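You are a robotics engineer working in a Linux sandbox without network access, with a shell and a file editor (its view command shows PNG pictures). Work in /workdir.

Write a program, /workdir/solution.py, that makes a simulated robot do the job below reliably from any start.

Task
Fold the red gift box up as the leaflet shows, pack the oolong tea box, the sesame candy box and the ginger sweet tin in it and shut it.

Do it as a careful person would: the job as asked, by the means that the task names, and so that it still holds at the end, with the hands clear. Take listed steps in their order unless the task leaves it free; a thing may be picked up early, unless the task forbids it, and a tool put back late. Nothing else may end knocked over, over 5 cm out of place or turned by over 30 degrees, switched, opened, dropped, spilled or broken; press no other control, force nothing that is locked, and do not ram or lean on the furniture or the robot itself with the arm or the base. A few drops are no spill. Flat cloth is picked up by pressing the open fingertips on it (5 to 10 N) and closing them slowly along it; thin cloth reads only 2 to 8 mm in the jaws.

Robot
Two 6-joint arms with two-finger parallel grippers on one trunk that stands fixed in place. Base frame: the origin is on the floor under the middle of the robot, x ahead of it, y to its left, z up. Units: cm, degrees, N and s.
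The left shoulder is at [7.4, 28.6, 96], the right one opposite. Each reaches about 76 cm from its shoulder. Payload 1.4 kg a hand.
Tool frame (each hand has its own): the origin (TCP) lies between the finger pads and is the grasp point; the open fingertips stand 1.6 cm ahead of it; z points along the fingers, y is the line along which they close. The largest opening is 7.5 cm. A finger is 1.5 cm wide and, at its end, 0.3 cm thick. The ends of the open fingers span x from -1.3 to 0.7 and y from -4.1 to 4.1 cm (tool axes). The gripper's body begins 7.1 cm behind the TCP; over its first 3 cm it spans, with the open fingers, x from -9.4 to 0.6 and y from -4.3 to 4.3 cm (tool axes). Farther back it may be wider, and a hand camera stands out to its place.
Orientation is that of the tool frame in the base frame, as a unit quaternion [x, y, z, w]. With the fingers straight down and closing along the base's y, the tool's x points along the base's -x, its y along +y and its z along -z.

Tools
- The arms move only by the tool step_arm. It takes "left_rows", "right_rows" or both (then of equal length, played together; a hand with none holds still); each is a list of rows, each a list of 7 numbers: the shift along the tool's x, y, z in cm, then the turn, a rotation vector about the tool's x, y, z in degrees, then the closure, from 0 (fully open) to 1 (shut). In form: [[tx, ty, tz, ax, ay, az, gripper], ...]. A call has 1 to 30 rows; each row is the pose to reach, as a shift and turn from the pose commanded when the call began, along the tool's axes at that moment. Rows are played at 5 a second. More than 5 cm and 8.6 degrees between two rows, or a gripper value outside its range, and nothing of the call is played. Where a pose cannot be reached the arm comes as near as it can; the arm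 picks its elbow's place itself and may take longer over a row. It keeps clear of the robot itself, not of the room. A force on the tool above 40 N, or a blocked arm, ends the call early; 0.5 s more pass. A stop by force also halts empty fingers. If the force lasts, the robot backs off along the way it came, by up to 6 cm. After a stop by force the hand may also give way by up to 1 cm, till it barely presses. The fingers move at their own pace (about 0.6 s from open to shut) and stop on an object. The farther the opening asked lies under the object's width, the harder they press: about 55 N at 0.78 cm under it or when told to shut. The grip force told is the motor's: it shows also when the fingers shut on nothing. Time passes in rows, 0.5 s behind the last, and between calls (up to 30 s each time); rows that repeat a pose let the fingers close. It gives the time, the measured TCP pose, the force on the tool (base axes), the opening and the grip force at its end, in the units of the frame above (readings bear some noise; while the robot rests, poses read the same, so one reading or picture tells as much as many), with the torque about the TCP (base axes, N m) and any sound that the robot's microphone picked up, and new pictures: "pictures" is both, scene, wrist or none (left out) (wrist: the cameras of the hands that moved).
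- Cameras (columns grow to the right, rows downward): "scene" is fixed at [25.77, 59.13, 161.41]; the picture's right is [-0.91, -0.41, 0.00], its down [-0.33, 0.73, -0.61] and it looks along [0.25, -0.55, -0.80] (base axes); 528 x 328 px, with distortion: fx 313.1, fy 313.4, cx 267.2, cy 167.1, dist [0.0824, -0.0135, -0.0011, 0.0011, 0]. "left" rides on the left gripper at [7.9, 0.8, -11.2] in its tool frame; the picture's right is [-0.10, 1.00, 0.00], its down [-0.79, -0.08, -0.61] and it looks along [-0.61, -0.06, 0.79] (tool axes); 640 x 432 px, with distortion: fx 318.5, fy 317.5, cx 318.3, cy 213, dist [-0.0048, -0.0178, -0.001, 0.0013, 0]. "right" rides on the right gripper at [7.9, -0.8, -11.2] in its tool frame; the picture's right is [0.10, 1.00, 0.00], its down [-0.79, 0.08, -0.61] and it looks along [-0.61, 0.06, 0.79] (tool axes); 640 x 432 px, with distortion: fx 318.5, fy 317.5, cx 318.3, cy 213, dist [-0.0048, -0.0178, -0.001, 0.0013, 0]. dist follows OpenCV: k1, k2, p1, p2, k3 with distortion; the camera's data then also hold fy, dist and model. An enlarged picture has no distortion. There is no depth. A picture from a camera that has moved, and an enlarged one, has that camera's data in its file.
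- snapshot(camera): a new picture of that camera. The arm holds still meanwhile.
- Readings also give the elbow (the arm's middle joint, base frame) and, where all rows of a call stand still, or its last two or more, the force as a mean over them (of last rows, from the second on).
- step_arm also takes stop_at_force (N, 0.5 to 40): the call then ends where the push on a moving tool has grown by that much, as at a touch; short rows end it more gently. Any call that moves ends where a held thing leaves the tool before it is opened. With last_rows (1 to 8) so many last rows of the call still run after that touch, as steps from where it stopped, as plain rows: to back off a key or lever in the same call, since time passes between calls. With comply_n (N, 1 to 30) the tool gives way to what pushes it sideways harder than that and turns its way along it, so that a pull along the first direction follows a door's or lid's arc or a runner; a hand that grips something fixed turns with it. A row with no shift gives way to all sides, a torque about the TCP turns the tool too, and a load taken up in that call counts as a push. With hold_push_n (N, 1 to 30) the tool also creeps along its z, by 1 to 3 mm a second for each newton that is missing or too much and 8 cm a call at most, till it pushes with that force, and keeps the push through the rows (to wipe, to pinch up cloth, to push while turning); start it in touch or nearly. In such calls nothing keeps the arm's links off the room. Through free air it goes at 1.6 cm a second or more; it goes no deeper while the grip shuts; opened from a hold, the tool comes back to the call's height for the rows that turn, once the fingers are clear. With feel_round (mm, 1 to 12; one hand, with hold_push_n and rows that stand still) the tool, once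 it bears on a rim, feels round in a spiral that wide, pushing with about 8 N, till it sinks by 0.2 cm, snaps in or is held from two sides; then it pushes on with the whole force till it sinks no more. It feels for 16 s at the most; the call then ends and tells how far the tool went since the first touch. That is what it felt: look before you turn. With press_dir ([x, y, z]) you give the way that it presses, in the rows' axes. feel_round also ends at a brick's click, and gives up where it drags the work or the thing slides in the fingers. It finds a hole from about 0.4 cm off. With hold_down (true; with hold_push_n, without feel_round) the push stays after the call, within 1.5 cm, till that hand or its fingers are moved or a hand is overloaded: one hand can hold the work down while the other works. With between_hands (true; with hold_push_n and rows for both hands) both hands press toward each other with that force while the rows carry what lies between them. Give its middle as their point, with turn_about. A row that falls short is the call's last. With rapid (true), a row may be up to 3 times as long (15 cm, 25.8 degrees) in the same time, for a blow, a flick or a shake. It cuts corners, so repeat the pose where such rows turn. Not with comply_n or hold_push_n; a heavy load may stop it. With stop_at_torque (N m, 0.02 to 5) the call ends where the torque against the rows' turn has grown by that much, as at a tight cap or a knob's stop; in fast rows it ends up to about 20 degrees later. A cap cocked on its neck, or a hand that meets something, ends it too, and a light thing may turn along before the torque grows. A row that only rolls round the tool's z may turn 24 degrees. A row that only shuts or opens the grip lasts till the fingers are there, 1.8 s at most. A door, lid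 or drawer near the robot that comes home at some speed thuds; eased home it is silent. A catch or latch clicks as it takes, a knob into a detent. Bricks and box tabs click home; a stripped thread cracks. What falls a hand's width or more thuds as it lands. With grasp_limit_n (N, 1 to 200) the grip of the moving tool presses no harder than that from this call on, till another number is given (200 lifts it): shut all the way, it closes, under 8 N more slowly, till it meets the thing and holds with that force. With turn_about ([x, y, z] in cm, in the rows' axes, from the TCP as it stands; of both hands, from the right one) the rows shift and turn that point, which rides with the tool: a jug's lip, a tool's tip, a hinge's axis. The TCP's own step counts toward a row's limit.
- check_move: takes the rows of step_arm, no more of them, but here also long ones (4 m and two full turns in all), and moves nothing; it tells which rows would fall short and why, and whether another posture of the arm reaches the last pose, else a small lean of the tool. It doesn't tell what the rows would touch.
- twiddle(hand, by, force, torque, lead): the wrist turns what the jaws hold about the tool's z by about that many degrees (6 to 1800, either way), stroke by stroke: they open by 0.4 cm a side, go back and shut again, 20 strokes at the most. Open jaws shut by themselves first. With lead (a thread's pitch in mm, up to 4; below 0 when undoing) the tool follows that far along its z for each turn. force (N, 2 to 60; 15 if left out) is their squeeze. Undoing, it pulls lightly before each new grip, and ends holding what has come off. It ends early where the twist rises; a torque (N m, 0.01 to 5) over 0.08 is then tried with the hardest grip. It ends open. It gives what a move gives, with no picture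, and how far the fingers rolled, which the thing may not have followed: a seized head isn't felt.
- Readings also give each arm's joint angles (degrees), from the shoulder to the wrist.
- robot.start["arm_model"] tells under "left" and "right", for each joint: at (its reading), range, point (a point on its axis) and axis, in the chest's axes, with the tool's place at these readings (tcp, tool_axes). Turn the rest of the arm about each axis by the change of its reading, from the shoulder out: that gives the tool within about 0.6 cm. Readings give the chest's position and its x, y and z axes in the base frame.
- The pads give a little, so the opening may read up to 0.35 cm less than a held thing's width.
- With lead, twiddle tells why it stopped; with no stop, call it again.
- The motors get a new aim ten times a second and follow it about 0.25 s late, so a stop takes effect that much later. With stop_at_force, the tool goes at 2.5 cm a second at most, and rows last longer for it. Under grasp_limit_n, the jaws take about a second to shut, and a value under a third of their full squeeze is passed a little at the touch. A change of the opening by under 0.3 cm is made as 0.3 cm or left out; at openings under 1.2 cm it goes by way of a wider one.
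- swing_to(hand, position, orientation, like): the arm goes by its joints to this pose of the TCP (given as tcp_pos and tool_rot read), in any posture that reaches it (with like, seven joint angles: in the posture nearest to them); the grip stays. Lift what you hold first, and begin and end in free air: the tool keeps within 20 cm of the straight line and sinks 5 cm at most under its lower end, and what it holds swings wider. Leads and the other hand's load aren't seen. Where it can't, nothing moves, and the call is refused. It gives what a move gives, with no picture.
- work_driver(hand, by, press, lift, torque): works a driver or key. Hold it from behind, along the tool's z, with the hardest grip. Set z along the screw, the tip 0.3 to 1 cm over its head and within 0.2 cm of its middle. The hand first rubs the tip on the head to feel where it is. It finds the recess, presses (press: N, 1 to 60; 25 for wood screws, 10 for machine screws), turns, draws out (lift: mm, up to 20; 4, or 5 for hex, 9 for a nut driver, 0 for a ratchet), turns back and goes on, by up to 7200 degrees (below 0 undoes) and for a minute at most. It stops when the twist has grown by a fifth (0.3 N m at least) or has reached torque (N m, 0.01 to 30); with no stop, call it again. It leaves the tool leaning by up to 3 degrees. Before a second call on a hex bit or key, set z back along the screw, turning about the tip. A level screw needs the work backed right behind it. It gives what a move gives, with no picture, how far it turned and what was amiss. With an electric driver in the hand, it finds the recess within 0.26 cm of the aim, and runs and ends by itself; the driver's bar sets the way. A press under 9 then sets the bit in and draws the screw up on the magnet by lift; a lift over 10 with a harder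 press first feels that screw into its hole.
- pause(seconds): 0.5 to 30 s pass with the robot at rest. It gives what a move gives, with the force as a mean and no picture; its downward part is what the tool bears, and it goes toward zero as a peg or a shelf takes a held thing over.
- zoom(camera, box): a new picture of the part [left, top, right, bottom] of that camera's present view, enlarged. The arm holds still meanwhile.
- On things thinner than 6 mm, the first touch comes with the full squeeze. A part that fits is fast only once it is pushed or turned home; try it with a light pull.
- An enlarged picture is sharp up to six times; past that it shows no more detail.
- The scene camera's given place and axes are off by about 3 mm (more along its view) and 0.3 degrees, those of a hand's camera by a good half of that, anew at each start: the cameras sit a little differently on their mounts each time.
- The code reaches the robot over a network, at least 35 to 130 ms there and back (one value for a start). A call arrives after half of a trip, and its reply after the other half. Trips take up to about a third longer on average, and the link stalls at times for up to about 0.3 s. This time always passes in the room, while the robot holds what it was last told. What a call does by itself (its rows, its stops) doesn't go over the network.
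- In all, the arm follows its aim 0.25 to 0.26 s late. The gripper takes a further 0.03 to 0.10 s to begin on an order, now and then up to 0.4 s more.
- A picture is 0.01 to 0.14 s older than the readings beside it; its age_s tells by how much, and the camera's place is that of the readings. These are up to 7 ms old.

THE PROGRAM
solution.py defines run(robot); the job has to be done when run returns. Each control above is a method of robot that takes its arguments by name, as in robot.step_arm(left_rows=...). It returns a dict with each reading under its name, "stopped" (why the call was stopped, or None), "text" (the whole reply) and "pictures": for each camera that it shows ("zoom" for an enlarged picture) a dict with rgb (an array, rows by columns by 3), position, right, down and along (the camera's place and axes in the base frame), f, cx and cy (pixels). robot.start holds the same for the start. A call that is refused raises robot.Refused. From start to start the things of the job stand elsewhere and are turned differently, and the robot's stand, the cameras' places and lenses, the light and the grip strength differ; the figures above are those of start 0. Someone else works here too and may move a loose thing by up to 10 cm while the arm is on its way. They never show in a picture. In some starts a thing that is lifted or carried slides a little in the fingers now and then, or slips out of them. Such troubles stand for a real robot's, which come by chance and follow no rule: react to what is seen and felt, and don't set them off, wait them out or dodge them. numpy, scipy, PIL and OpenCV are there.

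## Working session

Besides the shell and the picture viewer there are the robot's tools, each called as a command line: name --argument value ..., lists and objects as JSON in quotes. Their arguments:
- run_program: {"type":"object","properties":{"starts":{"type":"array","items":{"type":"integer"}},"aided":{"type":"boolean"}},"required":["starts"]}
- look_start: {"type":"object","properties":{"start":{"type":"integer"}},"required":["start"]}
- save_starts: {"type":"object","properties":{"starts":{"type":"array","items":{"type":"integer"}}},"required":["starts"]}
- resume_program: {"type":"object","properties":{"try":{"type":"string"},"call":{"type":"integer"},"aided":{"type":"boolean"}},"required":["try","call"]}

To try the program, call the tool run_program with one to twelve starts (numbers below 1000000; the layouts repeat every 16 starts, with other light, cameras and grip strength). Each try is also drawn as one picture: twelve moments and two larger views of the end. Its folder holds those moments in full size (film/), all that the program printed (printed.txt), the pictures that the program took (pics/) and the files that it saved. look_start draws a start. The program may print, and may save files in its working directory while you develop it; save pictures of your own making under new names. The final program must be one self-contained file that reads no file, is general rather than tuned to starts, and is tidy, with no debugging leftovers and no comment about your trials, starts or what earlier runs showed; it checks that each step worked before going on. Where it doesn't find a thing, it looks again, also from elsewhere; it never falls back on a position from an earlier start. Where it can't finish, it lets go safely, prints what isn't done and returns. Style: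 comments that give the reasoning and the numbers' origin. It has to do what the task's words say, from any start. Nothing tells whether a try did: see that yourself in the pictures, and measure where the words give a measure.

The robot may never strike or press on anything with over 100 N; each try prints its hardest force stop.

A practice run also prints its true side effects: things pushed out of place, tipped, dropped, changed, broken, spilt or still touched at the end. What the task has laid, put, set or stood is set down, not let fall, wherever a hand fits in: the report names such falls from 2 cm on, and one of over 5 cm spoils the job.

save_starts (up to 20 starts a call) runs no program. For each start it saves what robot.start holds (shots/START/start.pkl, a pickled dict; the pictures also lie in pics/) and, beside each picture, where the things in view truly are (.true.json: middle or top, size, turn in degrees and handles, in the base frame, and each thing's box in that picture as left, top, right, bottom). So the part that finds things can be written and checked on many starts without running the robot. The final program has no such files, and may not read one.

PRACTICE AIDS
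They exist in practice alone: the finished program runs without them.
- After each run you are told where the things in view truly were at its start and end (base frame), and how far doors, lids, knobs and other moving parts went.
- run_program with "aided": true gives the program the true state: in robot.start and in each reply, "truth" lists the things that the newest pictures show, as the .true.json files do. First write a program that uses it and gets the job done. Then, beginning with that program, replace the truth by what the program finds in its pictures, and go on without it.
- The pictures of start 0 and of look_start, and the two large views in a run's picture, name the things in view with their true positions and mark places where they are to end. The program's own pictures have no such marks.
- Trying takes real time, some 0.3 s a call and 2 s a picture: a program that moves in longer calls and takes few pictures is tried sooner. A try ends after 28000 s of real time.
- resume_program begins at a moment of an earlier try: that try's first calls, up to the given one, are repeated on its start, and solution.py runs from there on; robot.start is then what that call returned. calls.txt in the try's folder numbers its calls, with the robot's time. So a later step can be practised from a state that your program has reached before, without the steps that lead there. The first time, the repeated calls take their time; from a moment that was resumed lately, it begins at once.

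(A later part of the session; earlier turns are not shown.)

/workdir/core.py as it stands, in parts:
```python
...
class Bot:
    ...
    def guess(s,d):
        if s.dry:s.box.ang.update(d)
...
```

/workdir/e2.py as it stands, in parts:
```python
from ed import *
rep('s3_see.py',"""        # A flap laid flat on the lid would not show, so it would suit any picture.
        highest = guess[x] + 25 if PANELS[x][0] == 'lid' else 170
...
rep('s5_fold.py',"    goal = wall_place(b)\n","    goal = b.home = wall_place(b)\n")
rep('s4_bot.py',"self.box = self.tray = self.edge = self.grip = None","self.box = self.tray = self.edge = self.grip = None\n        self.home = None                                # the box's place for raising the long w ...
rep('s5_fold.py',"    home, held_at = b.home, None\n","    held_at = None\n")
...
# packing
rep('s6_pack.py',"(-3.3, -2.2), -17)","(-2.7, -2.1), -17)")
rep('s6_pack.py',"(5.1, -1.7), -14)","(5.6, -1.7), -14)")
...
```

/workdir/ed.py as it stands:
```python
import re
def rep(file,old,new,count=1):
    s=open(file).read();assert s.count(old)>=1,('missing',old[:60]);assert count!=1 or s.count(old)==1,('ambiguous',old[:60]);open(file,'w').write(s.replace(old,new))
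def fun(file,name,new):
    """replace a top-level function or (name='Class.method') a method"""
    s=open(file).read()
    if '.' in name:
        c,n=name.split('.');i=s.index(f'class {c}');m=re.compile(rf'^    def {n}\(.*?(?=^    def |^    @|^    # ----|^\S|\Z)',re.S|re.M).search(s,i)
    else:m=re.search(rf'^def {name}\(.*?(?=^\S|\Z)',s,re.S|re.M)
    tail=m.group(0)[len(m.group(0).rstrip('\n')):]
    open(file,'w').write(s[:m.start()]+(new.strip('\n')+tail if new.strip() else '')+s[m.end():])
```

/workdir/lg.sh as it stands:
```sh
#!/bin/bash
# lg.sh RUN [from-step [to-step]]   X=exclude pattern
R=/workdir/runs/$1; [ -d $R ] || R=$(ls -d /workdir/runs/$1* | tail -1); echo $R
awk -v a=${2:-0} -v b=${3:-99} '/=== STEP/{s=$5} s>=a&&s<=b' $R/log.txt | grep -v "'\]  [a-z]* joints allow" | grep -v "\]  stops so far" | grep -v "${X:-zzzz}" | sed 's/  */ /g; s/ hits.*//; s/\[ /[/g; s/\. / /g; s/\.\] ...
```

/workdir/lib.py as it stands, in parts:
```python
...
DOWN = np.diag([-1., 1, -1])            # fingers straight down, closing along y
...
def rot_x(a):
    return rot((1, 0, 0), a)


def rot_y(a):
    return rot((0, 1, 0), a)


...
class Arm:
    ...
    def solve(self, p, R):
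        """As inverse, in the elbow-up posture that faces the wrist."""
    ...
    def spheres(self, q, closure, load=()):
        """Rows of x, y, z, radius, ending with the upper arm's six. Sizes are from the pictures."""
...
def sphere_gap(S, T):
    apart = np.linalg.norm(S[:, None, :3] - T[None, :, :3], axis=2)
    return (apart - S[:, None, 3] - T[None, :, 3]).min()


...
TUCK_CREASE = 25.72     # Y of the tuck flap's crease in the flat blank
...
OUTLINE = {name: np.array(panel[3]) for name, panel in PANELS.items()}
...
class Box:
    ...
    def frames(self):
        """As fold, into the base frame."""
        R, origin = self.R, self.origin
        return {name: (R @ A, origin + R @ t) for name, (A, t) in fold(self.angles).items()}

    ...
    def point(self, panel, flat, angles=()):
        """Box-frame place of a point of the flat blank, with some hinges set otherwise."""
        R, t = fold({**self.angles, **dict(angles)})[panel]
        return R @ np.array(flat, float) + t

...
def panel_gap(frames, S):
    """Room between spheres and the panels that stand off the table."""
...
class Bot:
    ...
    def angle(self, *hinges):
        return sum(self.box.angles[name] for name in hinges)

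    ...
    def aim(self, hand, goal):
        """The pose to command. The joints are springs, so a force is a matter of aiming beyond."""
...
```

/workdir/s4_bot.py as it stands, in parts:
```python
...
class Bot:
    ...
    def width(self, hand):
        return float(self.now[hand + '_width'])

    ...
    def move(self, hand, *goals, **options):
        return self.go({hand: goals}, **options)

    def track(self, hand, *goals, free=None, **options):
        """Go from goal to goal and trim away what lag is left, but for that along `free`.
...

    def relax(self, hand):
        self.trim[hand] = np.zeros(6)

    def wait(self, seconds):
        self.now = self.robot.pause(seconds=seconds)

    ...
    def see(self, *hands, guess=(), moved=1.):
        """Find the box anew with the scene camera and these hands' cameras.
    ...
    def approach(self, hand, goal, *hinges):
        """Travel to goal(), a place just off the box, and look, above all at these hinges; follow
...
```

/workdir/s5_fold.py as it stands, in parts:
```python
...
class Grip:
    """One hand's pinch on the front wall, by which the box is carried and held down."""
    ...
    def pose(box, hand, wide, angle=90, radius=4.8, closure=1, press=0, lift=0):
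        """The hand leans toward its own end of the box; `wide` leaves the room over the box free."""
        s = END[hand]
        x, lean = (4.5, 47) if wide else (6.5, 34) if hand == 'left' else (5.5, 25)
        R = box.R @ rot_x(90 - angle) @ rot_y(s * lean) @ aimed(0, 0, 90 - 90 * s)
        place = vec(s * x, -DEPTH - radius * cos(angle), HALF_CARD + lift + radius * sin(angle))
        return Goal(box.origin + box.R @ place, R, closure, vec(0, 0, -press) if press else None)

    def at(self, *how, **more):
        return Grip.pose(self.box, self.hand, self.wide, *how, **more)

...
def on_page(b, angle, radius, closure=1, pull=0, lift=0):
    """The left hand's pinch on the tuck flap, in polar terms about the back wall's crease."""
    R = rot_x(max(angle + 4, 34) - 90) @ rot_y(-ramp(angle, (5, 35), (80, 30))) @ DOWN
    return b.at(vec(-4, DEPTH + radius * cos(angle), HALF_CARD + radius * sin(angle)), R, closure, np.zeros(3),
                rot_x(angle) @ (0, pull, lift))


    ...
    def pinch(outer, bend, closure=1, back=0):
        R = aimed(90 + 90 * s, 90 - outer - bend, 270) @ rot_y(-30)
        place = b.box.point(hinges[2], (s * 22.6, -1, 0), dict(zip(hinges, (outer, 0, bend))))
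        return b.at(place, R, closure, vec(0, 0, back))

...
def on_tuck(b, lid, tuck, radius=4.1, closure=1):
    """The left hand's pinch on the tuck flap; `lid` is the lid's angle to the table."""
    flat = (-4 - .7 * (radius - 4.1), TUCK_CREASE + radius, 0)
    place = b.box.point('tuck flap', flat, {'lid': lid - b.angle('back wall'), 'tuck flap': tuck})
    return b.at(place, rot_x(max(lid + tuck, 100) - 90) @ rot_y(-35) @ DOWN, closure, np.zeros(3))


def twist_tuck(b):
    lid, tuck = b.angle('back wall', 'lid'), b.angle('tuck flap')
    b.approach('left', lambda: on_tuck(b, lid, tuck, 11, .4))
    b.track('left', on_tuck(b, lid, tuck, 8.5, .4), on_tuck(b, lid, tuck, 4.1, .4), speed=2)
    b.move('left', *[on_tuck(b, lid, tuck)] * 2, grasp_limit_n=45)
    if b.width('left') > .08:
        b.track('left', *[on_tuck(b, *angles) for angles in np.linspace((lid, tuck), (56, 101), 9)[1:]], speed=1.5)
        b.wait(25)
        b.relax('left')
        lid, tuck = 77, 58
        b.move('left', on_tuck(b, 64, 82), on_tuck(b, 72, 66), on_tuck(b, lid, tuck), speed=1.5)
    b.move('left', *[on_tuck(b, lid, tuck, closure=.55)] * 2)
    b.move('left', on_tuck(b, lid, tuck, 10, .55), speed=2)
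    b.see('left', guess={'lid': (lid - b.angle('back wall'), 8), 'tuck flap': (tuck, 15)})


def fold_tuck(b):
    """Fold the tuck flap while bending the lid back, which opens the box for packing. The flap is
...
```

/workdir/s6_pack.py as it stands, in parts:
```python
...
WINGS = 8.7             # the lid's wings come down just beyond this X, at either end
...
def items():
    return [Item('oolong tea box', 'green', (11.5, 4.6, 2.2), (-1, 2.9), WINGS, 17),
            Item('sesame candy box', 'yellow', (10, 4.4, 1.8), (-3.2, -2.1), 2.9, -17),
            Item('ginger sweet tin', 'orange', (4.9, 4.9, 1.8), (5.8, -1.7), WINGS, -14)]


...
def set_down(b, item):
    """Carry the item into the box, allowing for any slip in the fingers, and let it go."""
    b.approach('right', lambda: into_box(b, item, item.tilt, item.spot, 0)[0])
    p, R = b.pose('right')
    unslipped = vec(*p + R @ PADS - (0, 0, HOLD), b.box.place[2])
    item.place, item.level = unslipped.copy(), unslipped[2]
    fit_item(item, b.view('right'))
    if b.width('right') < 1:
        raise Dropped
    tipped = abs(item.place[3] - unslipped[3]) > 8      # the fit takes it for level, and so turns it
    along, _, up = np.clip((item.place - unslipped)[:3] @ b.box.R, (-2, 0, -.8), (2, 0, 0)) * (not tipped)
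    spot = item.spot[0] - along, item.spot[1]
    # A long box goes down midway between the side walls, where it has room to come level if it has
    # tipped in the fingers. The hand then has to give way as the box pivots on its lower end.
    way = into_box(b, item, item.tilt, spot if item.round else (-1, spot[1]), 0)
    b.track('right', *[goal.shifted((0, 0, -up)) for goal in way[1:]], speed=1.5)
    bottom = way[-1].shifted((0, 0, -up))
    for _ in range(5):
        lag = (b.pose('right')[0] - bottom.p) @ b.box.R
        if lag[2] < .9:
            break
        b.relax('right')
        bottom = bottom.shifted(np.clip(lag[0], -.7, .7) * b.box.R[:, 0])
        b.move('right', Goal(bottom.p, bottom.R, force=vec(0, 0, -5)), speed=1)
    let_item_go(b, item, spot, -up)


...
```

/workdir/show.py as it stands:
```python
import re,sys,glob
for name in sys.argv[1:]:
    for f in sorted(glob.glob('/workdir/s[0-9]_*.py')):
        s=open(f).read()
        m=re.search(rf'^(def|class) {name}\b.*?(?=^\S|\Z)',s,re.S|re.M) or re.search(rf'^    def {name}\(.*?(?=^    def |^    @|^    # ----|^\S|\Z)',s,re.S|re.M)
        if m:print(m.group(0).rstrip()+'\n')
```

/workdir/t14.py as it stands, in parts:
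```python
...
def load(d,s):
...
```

```bash
cd /workdir; python3 show.py on_hem close_hem click_side end_wall scan; for s in 100 105 101; do N=400 W=150 X="zzzz" ./lg.sh 088_start$s 4 5 | grep -E "click_side|end_wall" | tail -12; done
```

```text
def on_hem(b, hand, x, y, z, width, press=0, lean=38):
    """Jaws astride the side wall; with their tips 2.7 cm up, the root of the fingers bears on its top."""
    goal = b.at((END[hand] * x, y, z), rot_x(lean) @ aimed(0, 0, 270), closure_for(width), force=(0, 0, -press))
    goal.on = vec(.6, 0, -6)
    return goal

def close_hem(b, hand):
    """Squeeze the doubled wall till it is three cards thick: only then are the tabs over the slots."""
    for width, y, z in ((3.3, .8, 3.6), (2.1, 1.4, 3.2)):
        b.track(hand, *[on_hem(b, hand, 10.6 - width / 2, y, z, width)] * 2, speed=.7, grasp_limit_n=40)
    b.relax(hand)
    heard, shut = '', 0
    for squeeze in (25, 35, *[45] * 3, *[60] * 13) * (b.width(hand) < 4):
        heard += b.move(hand, *[on_hem(b, hand, 9.9, 1.4, 3.1, 0, -4 * (squeeze > 30))] * 7, grasp_limit_n=squeeze)
        shut = b.width(hand) < .93
        # Tabs that scrape the floor have to lift the inner wall, which the pads let it do only when loose.
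        heard += b.move(hand, *[on_hem(b, hand, 9.9, 1.4, 2.9, 0, 3)] * 4, speed=.5, grasp_limit_n=2)
        if shut and b.now[hand + '_gripper_force'] < 8:
            break
    return shut, heard

def click_side(b, hand):
    """Close the doubled wall and press it down till its tabs click into the floor.

    Rubbing to and fro along the wall keeps the pads' friction from carrying the push. The last
    push is one that the robot's own limit of 40 N ends.
    """
    shut, heard = close_hem(b, hand)
    for press in (8, 14, 20, 25, 29, 33, 36, 39, 42, 48) * shut:
        seated = 'click' in heard and press > 20     # one more push after the click takes the top down flat
        rub = (0, 0, 0) if press < 20 else (0, .6, .6, -.6, -.6, .6, .6, -.6, -.6, 0)
        try:
            heard += b.move(hand, *[on_hem(b, hand, 9.9, 1.4 + y, 1.8, 0, min(press, 33) if seated else press)
                                    for y in rub], speed=.7, grasp_limit_n=2 + press % 2)
        except Bumped as stop:
            heard += str(stop)
            break
        if seated:
            break
    unloaded = on_hem(b, hand, 10, 1.4, 2.7, 0)
    unloaded.closure = None     # a hand that lets go while it presses would fall on the wall
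    b.move(hand, unloaded, unloaded, speed=1)
    if 'click' not in heard:
        return False
    b.move(hand, *[on_hem(b, hand, 9.5, 1.4, 3, 4)] * 3, grasp_limit_n=40)
    b.move(hand, on_hem(b, hand, 9.5, -3.5, 12, 4))
    return True

def end_wall(b, hand):
    hinges = side_hinges(hand)
    if hand == 'right':
        b.grip.press(85)
    for push, radius in ((9, 2.5), (10, 2), (11, 2.5), (9, 2), (10, 2.5)):
        if b.angle(*hinges) < 15:
            attempt(b, hand, lift_side, hand, push)
        if b.angle(*hinges) < 15:
            continue
        if b.angle(hinges[0]) < 20 and b.angle(*hinges[1:]) > 48:
            attempt(b, hand, hoist_side, hand)
        if hand == 'right' and b.angle('back wall') < 87.5 and b.angle(*hinges) < 125:
            attempt(b, hand, stand_back_wall, hand)
        if attempt(b, hand, roll_side, hand, radius) and attempt(b, hand, click_side, hand):
            b.box.angles.update(dict.fromkeys(hinges + [hand + ' front ear', hand + ' back ear', 'back wall'], 90.))
            b.park(hand)
            return
        outer, top, inner = (b.angle(name) for name in hinges)
        b.back_off(hand)
        b.see(hand, guess=dict(zip(hinges, ((.6 * max(outer - 10, 0), 25), (top, 15), (.65 * inner, 25)))))
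    raise Stuck(f'the tabs of the {hand} wall do not click in')

def scan(box, views, axis, guess, doubts, spread):
    """Turn hinges together (name: share) to where outline and edges suit the pictures best."""
    name = next(iter(axis))
    moving, frames = hung_on(name), box.frames()
    among = np.flatnonzero(TURNS_WITH[name])
    stride = 1 + len(among) // 150
    open_to = [view.evidence * (1 - view.painted(frames, [x for x in NAMES if x not in moving])) for view in views]

    def score(turn):
        angles = {x: box.angles[x] + share * turn for x, share in axis.items()}
        frames = Box(box.place, {**box.angles, **angles}).frames()
        return (sum(1.5 * (free * view.painted(frames, moving)).sum() + stride * edge_score(view, frames, among[::stride])
                    for view, free in zip(views, open_to))
                - 4 * sum(np.log1p(((angle - guess[x]) / doubts[x]) ** 2) for x, angle in angles.items()))

    def possible(x, angle):
        # A panel laid flat on its neighbour would not show, so it would suit any picture.
        highest = min(170, guess[x] + (25 if PANELS[x][0] == 'lid' else 40 if x in ('front wall', 'back wall') else 170))
        return (-75 if 'ear' in x or x in ('lid', 'tuck flap') else -30 if 'wing' in x else -8) < angle < highest

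    turns = [turn for turn in np.arange(-(spread // 4), spread // 4 + 1) * 4
             if turn == 0 or all(possible(x, box.angles[x] + share * turn) for x, share in axis.items())]
    best = max(turns, key=score)
    best = max(best + vec(0, -2, -1, 1, 2), key=score)
    for x, share in axis.items():
        box.angles[x] += share * best

369  === STEP 4 end_wall right real 1047
456  go click_side:2094 r tip [10.3 1.6 1.8] goal [9.9 1.4 1.8] F [1.1 -0.5 6.3] w 0.92 g 5
457  go click_side:2094 r tip [10.3 1.5 1.6] goal [9.9 1.4 1.8] F [0 0.1 13.2] w 0.92 g 5
458  ! click_side:2094 ['r'] heard: click, click
458  go click_side:2094 r tip [10.4 1.3 1.3] goal [9.9 1.4 1.8] F [0.7 0.9 18.5] w 0.93 g 5
459  go click_side:2094 r tip [10.6 1.1 1 ] goal [9.9 1.4 1.8] F [0.8 -0.2 22.4] w 0.93 g 4
460  go click_side:2103 r tip [10.4 1.4 1.8] goal [10 1.4 2.7] F [3 -1.2 -0.7] w 0.93 g 5
461  go click_side:2106 r tip [9.3 1.5 3.1] goal [9.5 1.4 3 ] F [1.7 -1.7 -0.9] w 4.04 g 0
462  go click_side:2107 r tip [9.5 -3.6 11.4] goal [9.5 -3.5 12 ] F [4.9 -3.4 -1.7] w 4.04 g 0
463  go end_wall:2151 r tip [52.1 -13 20.2] goal [51.6 -11.6 20.3] F [-0.2 2 0.5] w 4.04 g 0
403  === STEP 4 end_wall right real 1148
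487  go click_side:2094 r tip [9.9 1.8 2.3] goal [9.9 1.4 1.8] F [4 -2.8 6.4] w 0.93 g 4
488  go click_side:2094 r tip [9.9 1.5 1.6] goal [9.9 1.4 1.8] F [-1.8 1.5 11.7] w 0.90 g 3
489  ! click_side:2094 ['r'] heard: click, click
489  go click_side:2094 r tip [9.9 1.2 1.1] goal [9.9 1.4 1.8] F [1.8 -0.6 18.3] w 0.96 g 5
490  go click_side:2094 r tip [10.2 1.1 0.8] goal [9.9 1.4 1.8] F [1.7 0.4 23 ] w 0.93 g 4
491  go click_side:2103 r tip [10.4 1.1 2 ] goal [10 1.4 2.7] F [1.6 -1.7 -1.9] w 0.93 g 4
492  go click_side:2106 r tip [9.3 1.6 3.5] goal [9.5 1.4 3 ] F [2.3 -1.7 0.3] w 4.03 g 0
493  go click_side:2107 r tip [9.4 -3.5 11.6] goal [9.5 -3.5 12 ] F [-5.5 4 -1.1] w 4.03 g 0
494  go end_wall:2151 r tip [51.5 -15.7 20.3] goal [51.6 -15.5 20.2] F [-0 2.7 0.3] w 4.03 g 0
367  === STEP 4 end_wall right real 1040
460  go click_side:2094 r tip [10.1 1.7 1.5] goal [9.9 1.4 1.8] F [0.3 -0 6.3] w 0.94 g 5
461  go click_side:2094 r tip [10.1 1.6 1.1] goal [9.9 1.4 1.8] F [-0.7 0.2 12.4] w 0.94 g 4
462  go click_side:2094 r tip [10.2 1.3 0.7] goal [9.9 1.4 1.8] F [-0.9 0.4 17 ] w 0.94 g 4
463  go click_side:2094 r tip [10.2 1.1 0.5] goal [9.9 1.4 1.8] F [0.5 1.2 20.8] w 0.92 g 4
464  go click_side:2103 r tip [10.4 1.2 1.5] goal [10 1.4 2.7] F [-3.2 2 -2.3] w 0.94 g 5
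465  go click_side:2106 r tip [9.5 1.4 2.5] goal [9.5 1.4 3 ] F [0.1 -1 -1.1] w 3.96 g 0
466  go click_side:2107 r tip [9.4 -3.5 11.4] goal [9.5 -3.5 12 ] F [-2.1 1.1 -0.9] w 3.96 g 0
467  go end_wall:2151 r tip [51.8 -12.4 20 ] goal [52.1 -12.2 20.5] F [-0.9 2.9 1.1] w 3.96 g 0
```

```bash
cd /workdir; cat > t24.py <<'EOF'
from t14 import *
b=load('runs/088_start115',7);a=b.arm['left'];print(OUTLINE['tuck flap'],TUCK_CREASE)
def ot(b,lid,tuck,off=0,closure=1,kx=1.15,kr=.5):
    place=b.box.point('tuck flap',(-4-kx*off,TUCK_CREASE+4.1+kr*off,0),{'lid':lid-b.angle('back wall'),'tuck flap':tuck})
    return b.at(place,rot_x(max(lid+tuck,100)-90)@rot_y(-35)@DOWN,closure,np.zeros(3))
for lid in (60,65,72,80,95):
    b.box.angles['lid']=lid-90;b.box.angles['tuck flap']=4
    for off in (7,4,0):
        g=ot(b,lid,4,off,.4);q,m=a.solve(*b.aim('left',g))
        print(lid,off,g.p,q,'%.1f'%m,'gap %.1f'%panel_gap(b.box.frames(),a.spheres(a.solve(g.p,g.R)[0],.4)))
for ang in [*np.linspace((68,4),(42,101),9),(51,82),(61,66),(68,58)]:
    g=ot(b,*ang);q,m=a.solve(g.p,g.R);S=a.spheres(q,1);print(ang,q,'%.1f'%m,'arms %.1f'%sphere_gap(S,b.arm['right'].spheres(b.arm['right'].solve(*(lambda g:(g.p,g.R))(Grip.pose(b.box,'right',True)))[0],1)))
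for off in (5,7):
    g=ot(b,68,58,off,.55);q,m=a.solve(g.p,g.R);b.box.angles.update({'lid':-22,'tuck flap':58});print(q,m,panel_gap(b.box.frames(),a.spheres(q,.55)))
EOF
python3 t24.py; sed -n 470,492p s5_fold.py
```

```text
[[ 8.8 25.7]
 [ 8.8 29.6]
 [ 8.7 30.5]
 [ 8.2 31.3]
 [ 7.4 31.8]
 [ 6.5 32. ]
 [-6.5 32. ]
 [-7.4 31.8]
 [-8.2 31.3]
 [-8.7 30.5]
 [-8.8 29.6]
 [-8.8 25.7]] 25.72
60 7 [58.6 23.3 98.6] [  2.9  63.8   7.2  88.   57.2 -88. ] 1.6 gap 3.5
60 4 [57.9 19.8 97.3] [  6.8  61.3  14.6  88.   58.1 -83.9] 0.8 gap -0.1
60 0 [56.9 15.3 95.5] [ 12.3  49.9  41.2  71.1  59.5 -77.9] 0.0 gap 0.5
65 7 [57.  23.3 99.4] [  2.8  56.5  18.6  88.   57.3 -88.2] 4.2 gap 2.5
65 4 [56.4 19.9 98. ] [  7.   49.8  35.1  80.6  58.1 -84. ] 0.0 gap 1.0
65 0 [55.6 15.3 96.1] [ 12.6  45.1  48.5  68.5  59.6 -77.5] 0.0 gap 0.6
72 7 [ 54.7  23.3 100.2] [  2.9  45.8  36.9  85.6  57.3 -88.8] 0.0 gap 2.8
72 4 [54.3 19.9 98.8] [  7.2  41.3  48.5  75.6  58.2 -83.7] 0.0 gap 1.2
72 0 [53.7 15.3 96.8] [ 13.   39.   57.2  65.6  59.7 -77.1] 0.0 gap 0.8
80 7 [ 52.   23.4 100.8] [  2.9  35.5  53.1  79.6  57.3 -88.8] 0.0 gap 3.0
80 4 [51.8 19.9 99.3] [  7.5  33.3  60.4  71.5  58.2 -83.4] 0.0 gap 1.5
80 0 [51.5 15.3 97.4] [ 13.6  32.6  66.4  62.4  59.8 -76.4] 0.0 gap 1.1
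95 7 [ 46.7  23.5 100.9] [  3.1  21.   74.9  72.3  57.3 -88.6] 0.0 gap 3.5
95 4 [46.9 20.  99.4] [  8.3  20.7  78.9  65.2  58.4 -82.5] 0.0 gap 1.8
95 0 [47.2 15.4 97.5] [ 14.9  21.9  82.1  56.7  60.2 -75. ] 0.0 gap 1.6
[68.  4.] [ 10.7  42.8  51.6  69.1  57.3 -78.4] 0.0 arms 11.8
[64.8 16.1] [ 10.7  42.8  51.9  68.8  57.3 -78.4] 0.0 arms 11.8
[61.5 28.2] [ 10.7  42.7  52.7  68.1  57.3 -78.4] 0.0 arms 11.6
[58.2 40.4] [ 10.7  42.5  54.1  67.   57.3 -78.4] 0.0 arms 11.4
[55.  52.5] [ 11.2  33.8  71.4  50.9  58.7 -78.4] 0.0 arms 10.2
[51.8 64.6] [ 11.8  26.6  87.3  33.7  60.4 -78.8] 0.0 arms 8.9
[48.5 76.8] [ 12.3  21.7 100.7  16.8  62.1 -79.4] 0.0 arms 7.8
[45.2 88.9] [ 12.9  19.2 112.1  -0.4  63.8 -80.4] 0.0 arms 7.2
[ 42. 101.] [ 13.4  19.6 121.6 -18.4  65.3 -81.7] 0.0 arms 7.2
(51, 82) [ 13.1  17.  112.2   2.8  63.8 -80.1] 0.0 arms 7.0
(61, 66) [ 13.1  15.1 107.1  15.1  62.9 -79. ] 0.0 arms 7.1
(68, 58) [ 13.5  12.5 108.2  17.4  63.  -78.5] 0.0 arms 7.1
[  4.7   7.1 109.   25.8  57.3 -86.3] 0.004090528399834465 1.4538553239118872
[  0.9   5.8 108.3  29.9  55.  -90. ] 0.00829173290208948 3.1866634303946673
    start, radius = max(12, np.degrees(np.arctan2(z, y))), np.hypot(y, z) + .7

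    def under(y, z):
        return b.at((-3.4, y, z), R, .3, finger(R, (0, -1, 0), .3))

    if start < 15:
        edge = b.box.point('tuck flap', (0, 32, 0))[1]
        b.travel('left', under(edge + 2.5, 2), wanted=1)
        b.look('left')
        b.track('left', under(edge + 1.5, .8), under(edge - 2.2, .8), speed=1.5)
    else:
        b.approach('left', lambda: on_page(b, start, radius + 6, .3))
    b.move('left', on_page(b, start - 1, radius, .3), speed=1)
    b.move('left', *[on_page(b, start, radius, closure) for closure in (.6, 1, 1)], grasp_limit_n=40)
    if b.width('left') > .08:
        radius = np.hypot(*b.tip('left', np.zeros(3))[1:] - (DEPTH, HALF_CARD))
        for a in (16, 22, 28, 34, 40, 46, 56, 68, 80, 92, 100, 105):
            if a > start:
                pull = ramp(a, (16, 3), (22, 7), (46, 7), (70, 3))
                b.track('left', on_page(b, a, radius, 1, pull, 1.5), speed=2, free=vec(0, cos(a), sin(a)))
        b.wait(20)
        b.relax('left')
        b.move('left', *[on_page(b, a, radius, 1, 1) for a in (95, 80, 68, 60)], speed=2)
```

```bash
cd /workdir; python3 show.py hoist_side on_wing fold_wing; sed -n 215,262p s5_fold.py
```

```text
def hoist_side(b, hand):
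    """An inner crease that has gone soft does not take the outer wall along. Then the inner wall
    is pinched, and the outer one pulled up to 80, of which about 40 stay."""
    s, hinges = END[hand], side_hinges(hand)
    start = b.angle(hinges[0]), b.angle(*hinges[1:])

    def pinch(outer, bend, closure=1, back=0):
        R = aimed(90 + 90 * s, 90 - outer - bend, 270) @ rot_y(-30)
        place = b.box.point(hinges[2], (s * 22.6, -1, 0), dict(zip(hinges, (outer, 0, bend))))
        return b.at(place, R, closure, vec(0, 0, back))

    b.approach(hand, lambda: pinch(*start, .4, 6))
    b.track(hand, pinch(*start, .4, 4), pinch(*start, .4), speed=1.5)
    b.move(hand, *[pinch(*start)] * 3, grasp_limit_n=45)
    if b.width(hand) > .08:
        b.track(hand, *[pinch(*angles) for angles in np.linspace(start, (80, 28), 9)[1:]], speed=1.5)
        b.wait(15)
        b.relax(hand)
        start = 42, 52
        b.move(hand, pinch(62, 40), pinch(*start), speed=1.5)
    b.move(hand, *[pinch(*start, .4)] * 3, pinch(*start, .4, 6), speed=2)
    b.see(hand, guess=dict(zip(hinges, ((start[0], 20), (5, 5), (start[1], 15)))))

def on_wing(b, hand, angle, push=0, back=0, radius=None, lid=None):
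    """The lid's crease is soft, so the lid gives as the wing is pushed: 15 degrees forward while the
    push is across it, and back in the end. A tip that does not follow it slides behind the lid."""
    s, name = END[hand], hand + ' lid wing'
    R = aimed(90 + s * ramp(angle, (0, 88 if s > 0 else 76), (50, 72), (100, 40)), 65, 270 - s * ramp(angle, (60, 0), (90, 30)))
    lid = b.angle('lid') if lid is None else lid
    lid += push * ramp(angle, (-8, 0), (10, 11), (25, 15), (50, 11), (90, 0)) + ramp(angle, (80, 0), (150, -8))
    angles = {name: angle, 'lid': lid}
    radius = radius or ramp(angle, (0, 4.8), (50, 4.4), (100, 4.1), (140, 4.3))
    place = b.box.point(name, (s * (9.18 + radius), 18.4, -.6), angles) - back * R[:, 2]
    return b.at(place, R, 1, force=3 * push * b.box.normal(name, angles))

def fold_wing(b, hand):
    lid = None      # as it rests before the push

    def entry(angle):
        nonlocal lid
        lid = b.angle('lid')
        return [wing(angle - 10, radius=8.5), wing(angle - 14, radius=7), wing(angle - 20)]

    def wing(angle, *how, **more):
        return on_wing(b, hand, angle, *how, lid=lid, **more)

    keys = [(hand, wing(a, radius=r)) for a, r in ((-10, 8.5), (60, 4), (150, 4))]
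    keys += [(h, Grip.pose(b.box, h, True)) for h in END]
    hold(b, OTHER[hand], b.best_place((42.5, 12, -91), keys), wide=True)
    fold_flap(b, hand, hand + ' lid wing', wing, entry, {'lid': 9})
    b.park(hand)

        b.approach(hand, lambda: Grip.pose(b.box, hand, wide, min(90, b.angle('front wall')), 12, .4), 'front wall')
        self.box, self.angle = b.box.copy(), min(90, b.angle('front wall'))
        b.move(hand, self.at(self.angle, 9, .4), self.at(self.angle, closure=.4), speed=2)
        b.move(hand, self.at(self.angle), self.at(self.angle), grasp_limit_n=45)

    @staticmethod
    def pose(box, hand, wide, angle=90, radius=4.8, closure=1, press=0, lift=0):
        """The hand leans toward its own end of the box; `wide` leaves the room over the box free."""
        s = END[hand]
        x, lean = (4.5, 47) if wide else (6.5, 34) if hand == 'left' else (5.5, 25)
        R = box.R @ rot_x(90 - angle) @ rot_y(s * lean) @ aimed(0, 0, 90 - 90 * s)
        place = vec(s * x, -DEPTH - radius * cos(angle), HALF_CARD + lift + radius * sin(angle))
        return Goal(box.origin + box.R @ place, R, closure, vec(0, 0, -press) if press else None)

    def at(self, *how, **more):
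        return Grip.pose(self.box, self.hand, self.wide, *how, **more)

    def holds(self):
        """Card between the pads reads 0.2 cm, and the box has to be where the hand took it."""
        slip = (self.b.box.place - self.box.place) / (2, 2, 7)
        return .08 < self.b.width(self.hand) < .8 and np.abs(slip).max() < 1

    def carry(self, goal):
        b, arm = self.b, self.b.arm[self.hand]

        def holder_gap(place):
            pose = Grip.pose(Box(place), self.hand, self.wide, self.angle)
            q, miss = arm.solve(pose.p, pose.R)
            return min(arm.slack(q) / 3 - 2 * miss, trunk_gap(arm.spheres(q, 1)) + 1.5)

        slip, goals = self.box.place - b.box.place, []
        for place in way_to(b, goal, holder_gap):
            start = self.box.place
            for self.box.place in np.linspace(start, place + slip, int(np.abs((place - start) / (2, 2, 5)).max()) + 2)[1:]:
                goals.append(self.at(self.angle, lift=.15))
        b.relax(self.hand)
        b.move(self.hand, *goals, speed=1.5, turn=4)
        short = (goals[-1].p - b.pose(self.hand)[0])[:2]
        if np.linalg.norm(short) > 2.5:     # more than the arm's usual lag: it has not got there
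            self.box.place[:2] -= short
        b.box.place = self.box.place - slip

    def press(self, angle, force=13):
        """Hold the box down, with the front wall at this angle."""
        self.b.move(self.hand, self.at(angle, press=force), speed=1)
        self.angle = self.b.box.angles['front wall'] = angle

    def stand(self):
```

```bash
cd /workdir; cat > e3.py <<'EOF'
from ed import *
rep('s4_bot.py','''    def relax(self, hand):
''','''    def pinch(self, hand, goal, force=45):
        """Shut the jaws, which may be half a second late; tells whether there is card between them."""
        for _ in range(4):
            self.move(hand, goal, goal, grasp_limit_n=force)
            if self.now[hand + '_gripper_force'] > 20 or self.width(hand) < .3:
                break
        return self.width(hand) > .08

    def relax(self, hand):
''')
rep('s5_fold.py','''    b.move('left', *[on_page(b, start, radius, closure) for closure in (.6, 1, 1)], grasp_limit_n=40)
    if b.width('left') > .08:
''','''    b.move('left', on_page(b, start, radius, .6), grasp_limit_n=40)
    if b.pinch('left', on_page(b, start, radius, 1), 40):
''')
rep('s5_fold.py','''    b.move(hand, *[pinch(*start)] * 3, grasp_limit_n=45)
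    if b.width(hand) > .08:
''','''    if b.pinch(hand, pinch(*start)):
''')
fun('s5_fold.py','on_tuck','''def on_tuck(b, lid, tuck, off=0, closure=1):
    """The left hand's pinch on the tuck flap; `lid` is the lid's angle to the table. The hand comes
    and goes by the flap's left end, `off` cm away: above the flap the arm would be at full stretch."""
    flat = (-4 - 1.15 * off, TUCK_CREASE + 4.1 + .5 * off, 0)
    place = b.box.point('tuck flap', flat, {'lid': lid - b.angle('back wall'), 'tuck flap': tuck})
    return b.at(place, rot_x(max(lid + tuck, 100 + 1.7 * off) - 90) @ rot_y(-35) @ DOWN, closure, np.zeros(3))
''')
fun('s5_fold.py','twist_tuck','''def twist_tuck(b):
    def as_seen():
        return np.clip(b.angle('back wall', 'lid'), 50, 125), b.angle('tuck flap')

    b.approach('left', lambda: on_tuck(b, *as_seen(), 7, .4), 'lid', 'tuck flap')
    lid, tuck = as_seen()
    b.track('left', *[on_tuck(b, lid, tuck, off, .4) for off in (6, 4, 0)], speed=2)
    if b.pinch('left', on_tuck(b, lid, tuck)):
        b.track('left', *[on_tuck(b, *angles) for angles in np.linspace((lid, tuck), (44, 101), 9)[1:]], speed=1.5)
        b.wait(25)
        b.relax('left')
        lid, tuck = 69, 58
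        b.move('left', on_tuck(b, 53, 82), on_tuck(b, 62, 66), on_tuck(b, lid, tuck), speed=1.5)
    b.move('left', *[on_tuck(b, lid, tuck, closure=.55)] * 2)
    b.move('left', on_tuck(b, lid, tuck, 7, .55), speed=2)
    b.see('left', guess={'lid': (lid - b.angle('back wall'), 6.5), 'tuck flap': (tuck, 15)})
''')
rep('s3_see.py',"""        highest = min(170, guess[x] + (25 if""","""        highest = min(95 if x == 'lid' else 170, guess[x] + (25 if""")
rep('s6_pack.py','''    along, _, up = np.clip((item.place - unslipped)[:3] @ b.box.R, (-2, 0, -.8), (2, 0, 0)) * (not tipped)
    spot = item.spot[0] - along, item.spot[1]
''','''    along, _, up = np.clip((item.place - unslipped)[:3] @ b.box.R, (-2, 0, -.8), (2, 0, 0)) * (not tipped)
    spot = item.spot[0] - along * (not item.round), item.spot[1]    # the fingers hide too much of the tin
''')
rep('s6_pack.py',"(5.8, -1.7), WINGS, -14)","(5.4, -1.7), WINGS, -14)")
EOF
python3 e3.py; grep -n "close_lid" s*.py; grep -n "lid" s5_fold.py | grep -n "guess" | cut -c1-200; python3 show.py prebend_back bend_lid_back | head -50
```

```text
s5_fold.py:1092:def close_lid(b):
s5_fold.py:1146:        home = attempt(b, 'left', close_lid if b.angle('lid') < 70 else press_again)
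solution.py:2211:def close_lid(b):
solution.py:2265:        home = attempt(b, 'left', close_lid if b.angle('lid') < 70 else press_again)
7:456:    b.see('left', guess={'back wall': (0, 2), 'lid': (7, 5), 'tuck flap': (1, 2)})
9:497:        b.see('left', guess={'back wall': (50, 20), 'lid': (9, 5), 'tuck flap': (4, 4)})
10:499:        b.see('left', guess={name: (b.angle(name), 5) for name in ('back wall', 'lid')})
12:518:    b.see('left', guess={wall: (62, 12), 'lid': (4, 6)})
15:534:    b.see('left', guess={'back wall': (128, 30), 'lid': (b.angle('lid'), 6)}, moved=2)
18:547:        guess = {wall: (usual, 7), 'lid': (min(lid, 154 - usual), 6),
23:588:        guess = {wall: (90, 12), 'lid': (-8, 8), **{name: (.7 * b.angle(name), 10) for name in ears_of(wall)}}
24:592:        guess = {wall: (65, 20), 'lid': (b.angle('lid'), 6)}
43:844:    b.see(hand, guess={'back wall': (88, 4), 'lid': (b.angle('lid'), 3)})
59:1062:    b.see('left', guess={'lid': (lid - b.angle('back wall'), 6.5), 'tuck flap': (tuck, 15)})
83:1111:    b.see('left', guess={'lid': (57, 6), 'tuck flap': (114, 10)}, moved=2)
97:1147:        b.see('left', guess={'lid': (88, 30), 'tuck flap': (90, 20)}, moved=2)
def prebend_back(b):
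    """While the floor is still held down, bend the wall till the lid meets that hand. About 60
    degrees stay, and from there on the push on the wall is too light to tip the box up."""
    wall, start = 'back wall', b.angle('back wall')
    b.travel('left', behind_wall(b, start - 14, (-2, 6, 3)))
    b.look('left')
    b.move('left', on_wall(b, wall, start - 14), speed=2)
    b.track('left', *[on_wall(b, wall, a, ramp(a - start, (0, 1), (45, 6.5), (75, 11)), radius=5.1)
                      for a in np.arange(128, start, -9)[::-1]], speed=1.5)
    b.wait(20)
    b.relax('left')
    b.move('left', *[on_wall(b, wall, a) for a in range(110, 45, -10)], behind_wall(b, 50, (-2, 6, 3)), speed=1.5)
    b.see('left', guess={wall: (62, 12), 'lid': (4, 6)})

def bend_lid_back(b, push):
    """Lifting has left the lid bent forward, where its wings would bar the side walls' way. While
    the wall is still held down, the right hand raises the lid to 120 and so bends it back. With
    no backstop, the wall has to be pressed so steeply that the box stays put by friction."""
    b.move('left', Goal(*b.pose('left'), 1, b.box.R @ (0, -.15 * push, -.85 * push)), speed=1)
    way = [b.at((LINE, y, z), BACKSTOP) for y, z in ((-9.5, 1.5), (-10.5, 5), (-8.5, 8.5), (-4.5, 11))]
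    b.relax('right')
    b.track('right', *way, speed=1.5)
    b.wait(8)
    b.relax('right')
    b.move('right', way[-2], b.at((LINE, -16, 7), BACKSTOP), speed=2)
```

```bash
cd /workdir && python3 show.py close_lid shut twist_tuck on_tuck
```

```text
def close_lid(b):
    """The flap only passes behind the front wall when it is folded beyond 105. So lid and flap are
    held as a V between the fingers, which also leaves no net push that would slide the box.
    Tells whether the lid has gone all the way down."""
    def pushing(lid, tuck, push, width=JAWS):
        return astride(b, lid, tuck, (-push * sin(lid + tuck), push * cos(lid + tuck)), width)

    b.approach('left', lambda: astride(b, b.angle('back wall', 'lid'), b.angle('tuck flap'), back=3), 'lid', 'tuck flap')
    lid, tuck = b.angle('back wall', 'lid'), b.angle('tuck flap')
    gain = ramp(lid, (80, 1), (130, 0))     # a lid that leans forward already has no room to follow
    b.move('left', astride(b, lid, tuck, back=1), speed=2)
    way = zip((0, 1, 2, 5, 8, 10), (*np.linspace(tuck, 94, 4), 101, 106), (1, 3, 4, 5, 6, 6))
    b.track('left', *[pushing(lid + gain * more, t, push) for more, t, push in way], speed=1)
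    b.move('left', *[pushing(lid + gain * 10, 106, 6, width) for width in (6.8, 6.1, 5.4, 4.7)], speed=1)
    way = ((13, 108, 4.4), (17, 112, 4.1), (21, 115, 4.1))
    b.track('left', *[astride(b, lid + gain * more, t, (1, -6), width) for more, t, width in way], speed=1)
    way = [*np.arange(142, lid + gain * 21 + 2, -6)[::-1], 147]
    b.track('left', *[astride(b, a, 115, (0, ramp(a, (100, -6), (150, -4))), 4.1) for a in way], speed=1)
    squeeze = b.now['left_gripper_force']       # 2 to 3 N while the V springs against the fingers
    b.see('left', guess={'lid': (57, 6), 'tuck flap': (114, 10)}, moved=2)
    if squeeze < 1 and b.angle('tuck flap') < 104:
        b.move('left', *[Goal(*b.pose('left'), 0)] * 3)
        b.back_off('left', 10)
        return False
    b.track('left', *[astride(b, a, 115, (0, -4), 4.1) for a in (152, 156, 159)], speed=1)
    # Turning the hand upright about the rear fingertip lets the flap spring against the wall.
    b.move('left', *[on_lid(b, 160, 5, *how) for how in ((42, 4.4), (35, 4.9), (29, 5.8), (22, JAWS))], speed=1)
    return press_lid(b, ((164, 6), (169, 7), (174, 8), (179, 9), (181, 14)))

def shut(b):
    keys = [('left', astride(b, *angles, back=back)) for *angles, back in ((79, 58, 3), (100, 115, 0), (159, 115, 0))]
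    if b.angle('lid') < 70:
        hold(b, 'left', b.best_place((41, 11, -92), keys + [('left', Grip.pose(b.box, 'left', True))]), wide=True)
        let_go(b)
    for _ in range(4):
        home = attempt(b, 'left', close_lid if b.angle('lid') < 70 else press_again)
        b.see('left', guess={'lid': (88, 30), 'tuck flap': (90, 20)}, moved=2)
        if home and b.angle('lid') > 70:        # it has not sprung up again
            b.box.angles.update({'lid': 90, 'tuck flap': 90})
            b.park('left')
            return
    raise Stuck('the lid does not stay shut')

def twist_tuck(b):
    def as_seen():
        return np.clip(b.angle('back wall', 'lid'), 50, 125), b.angle('tuck flap')

    b.approach('left', lambda: on_tuck(b, *as_seen(), 7, .4), 'lid', 'tuck flap')
    lid, tuck = as_seen()
    b.track('left', *[on_tuck(b, lid, tuck, off, .4) for off in (6, 4, 0)], speed=2)
    if b.pinch('left', on_tuck(b, lid, tuck)):
        b.track('left', *[on_tuck(b, *angles) for angles in np.linspace((lid, tuck), (44, 101), 9)[1:]], speed=1.5)
        b.wait(25)
        b.relax('left')
        lid, tuck = 69, 58
        b.move('left', on_tuck(b, 53, 82), on_tuck(b, 62, 66), on_tuck(b, lid, tuck), speed=1.5)
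    b.move('left', *[on_tuck(b, lid, tuck, closure=.55)] * 2)
    b.move('left', on_tuck(b, lid, tuck, 7, .55), speed=2)
    b.see('left', guess={'lid': (lid - b.angle('back wall'), 6.5), 'tuck flap': (tuck, 15)})

def on_tuck(b, lid, tuck, off=0, closure=1):
    """The left hand's pinch on the tuck flap; `lid` is the lid's angle to the table. The hand comes
    and goes by the flap's left end, `off` cm away: above the flap the arm would be at full stretch."""
    flat = (-4 - 1.15 * off, TUCK_CREASE + 4.1 + .5 * off, 0)
    place = b.box.point('tuck flap', flat, {'lid': lid - b.angle('back wall'), 'tuck flap': tuck})
    return b.at(place, rot_x(max(lid + tuck, 100 + 1.7 * off) - 90) @ rot_y(-35) @ DOWN, closure, np.zeros(3))
```

```bash
cd /workdir && python3 show.py press_lid press_again attempt on_lid astride; cat t25.py | head -40; grep -n "def " s4_bot.py
```

```text
def press_lid(b, way):
    """Press the lid home through these pairs of angle and force, and tell whether it has got there.
    A shut lid lies between the walls and shows no edge, so its height is felt: 6.9 cm when it is
    shut, and 8.2 when a wing has landed on something."""
    b.track('left', *[on_lid(b, a, press, ramp(a, (160, 22), (180, 10))) for a, press in way], speed=1, free=True)
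    b.wait(30)      # the lid's crease sets while it is held down
    height = b.tip('left', finger(b.box.R.T @ b.pose('left')[1], (0, -1, 0)))[2]
    b.relax('left')
    b.move('left', *[on_lid(b, 178, 0, 10, back=back) for back in (0, 2, 8)], speed=1)
    return height < 7.6

def press_again(b):
    b.box.angles.update({'lid': 85, 'tuck flap': 90})
    b.approach('left', lambda: on_lid(b, 172, 0, 15, back=4))
    return press_lid(b, ((172, 2), (177, 9), (181, 14), (183, 20)))

def attempt(b, hand, action, *arguments):
    """Do one try of something; if the hand is stopped by force, draw it back and tell so."""
    try:
        return action(b, *arguments)
    except Bumped:
        b.back_off(hand)
        b.see(hand, moved=3)
        return False

def on_lid(b, lid, press, tilt, width=JAWS, back=0):
    """The left hand's rear finger on the lid, near the tuck's crease."""
    R, closure = rot_x(tilt) @ rot_y(-27) @ DOWN, closure_for(width)
    place = b.box.point('lid', (0, 23, -.2 - back), {'lid': lid - b.angle('back wall')})
    return b.at(place, R, closure, finger(R, (0, -1, 0), closure), (0, 0, -press))

def astride(b, lid, tuck, force=(0, 0), width=JAWS, back=0):
    """The left hand astride the tuck's crease, its front finger 3.7 cm down the flap's outer face."""
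    R = rot_x(ramp(lid + tuck, (137, 17), (180, 6), (195, 0), (215, -9), (276, 48))) @ rot_y(-27) @ DOWN
    angles, closure = {'lid': lid - b.angle('back wall'), 'tuck flap': tuck}, closure_for(width)
    place = b.box.point('tuck flap', (0, TUCK_CREASE + 3.7, -.2 - back), angles)
    return b.at(place, R, closure, finger(R, (0, 1, 0), closure), (0, *force))

import glob,re,numpy as np
for d in sorted(glob.glob('runs/08[678]_start*')):
    L=[l for l in open(d+'/log.txt') if 'close_lid' in l or 'see shut' in l]
    if not L:continue
    out=[];k=0
    for l in L:
        m=re.search(r'go close_lid:\d+ l tip \[(.*?)\] goal \[(.*?)\].* w ([\d.]+) g (\d+)',l)
        if m:
            t,g=[np.array(x.split(),float) for x in m.groups()[:2]];w=float(m.group(3))
            if 7<=k<=11:out.append('%4.1f/%4.1f'%(t[1]-g[1],t[2]-g[2]))
            k+=1
        elif ' see ' in l:
            out.append(' '.join(re.findall(r'(?:lid|tuckflap)=(-?\d+\(~?-?\d+\))',l.replace('lidwing','')))+'|')
            if 'shut' in l:break
    print(d[-3:],*out)
12:    def __init__(self, arm):
15:    def shared(self, q):
19:    def add(self, q, error):
28:    def at(self, q):
39:    def __init__(self, robot):
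56:    def joints(self, hand):
59:    def width(self, hand):
62:    def reading(self, hand):
65:    def error(self, hand):
70:    def pose(self, hand):
74:    def tip(self, hand, point=TIP):
79:    def angle(self, *hinges):
84:    def at(self, place, R, closure=None, point=TIP, force=None):
90:    def aim(self, hand, goal):
105:    def rows(self, hand, goals, speed, turn):
121:    def play(self, rows, **options):
147:    def go(self, goals, speed=3., turn=8., **options):
168:    def move(self, hand, *goals, **options):
171:    def track(self, hand, *goals, free=None, **options):
188:    def pinch(self, hand, goal, force=45):
196:    def relax(self, hand):
199:    def wait(self, seconds):
202:    def room(self, hand, q, closure, frames, other):
209:    def ends(self, hand, goal):
216:    def route(self, hand, postures, closure):
220:    def travel(self, hand, goal, wanted=2.5):
230:        def room(q):
233:        def shortfall(vias, give_up):
243:        def raised(q, up, back):
265:    def park(self, *hands):
270:    def back_off(self, hand, by=7):
282:    def view(self, camera):
290:    def zoom(self, points, margin=4):
300:    def learn(self, hand, view):
305:    def look(self, hand):
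311:    def see(self, *hands, guess=(), moved=1.):
330:    def approach(self, hand, goal, *hinges):
341:    def best_place(self, usual, keys, least_x=0):
347:        def cost(place):
359:    def clearance(self, box):
366:def steps(a, b, speed, turn):
372:def between(a, b, count):
377:def sweep(postures):
```

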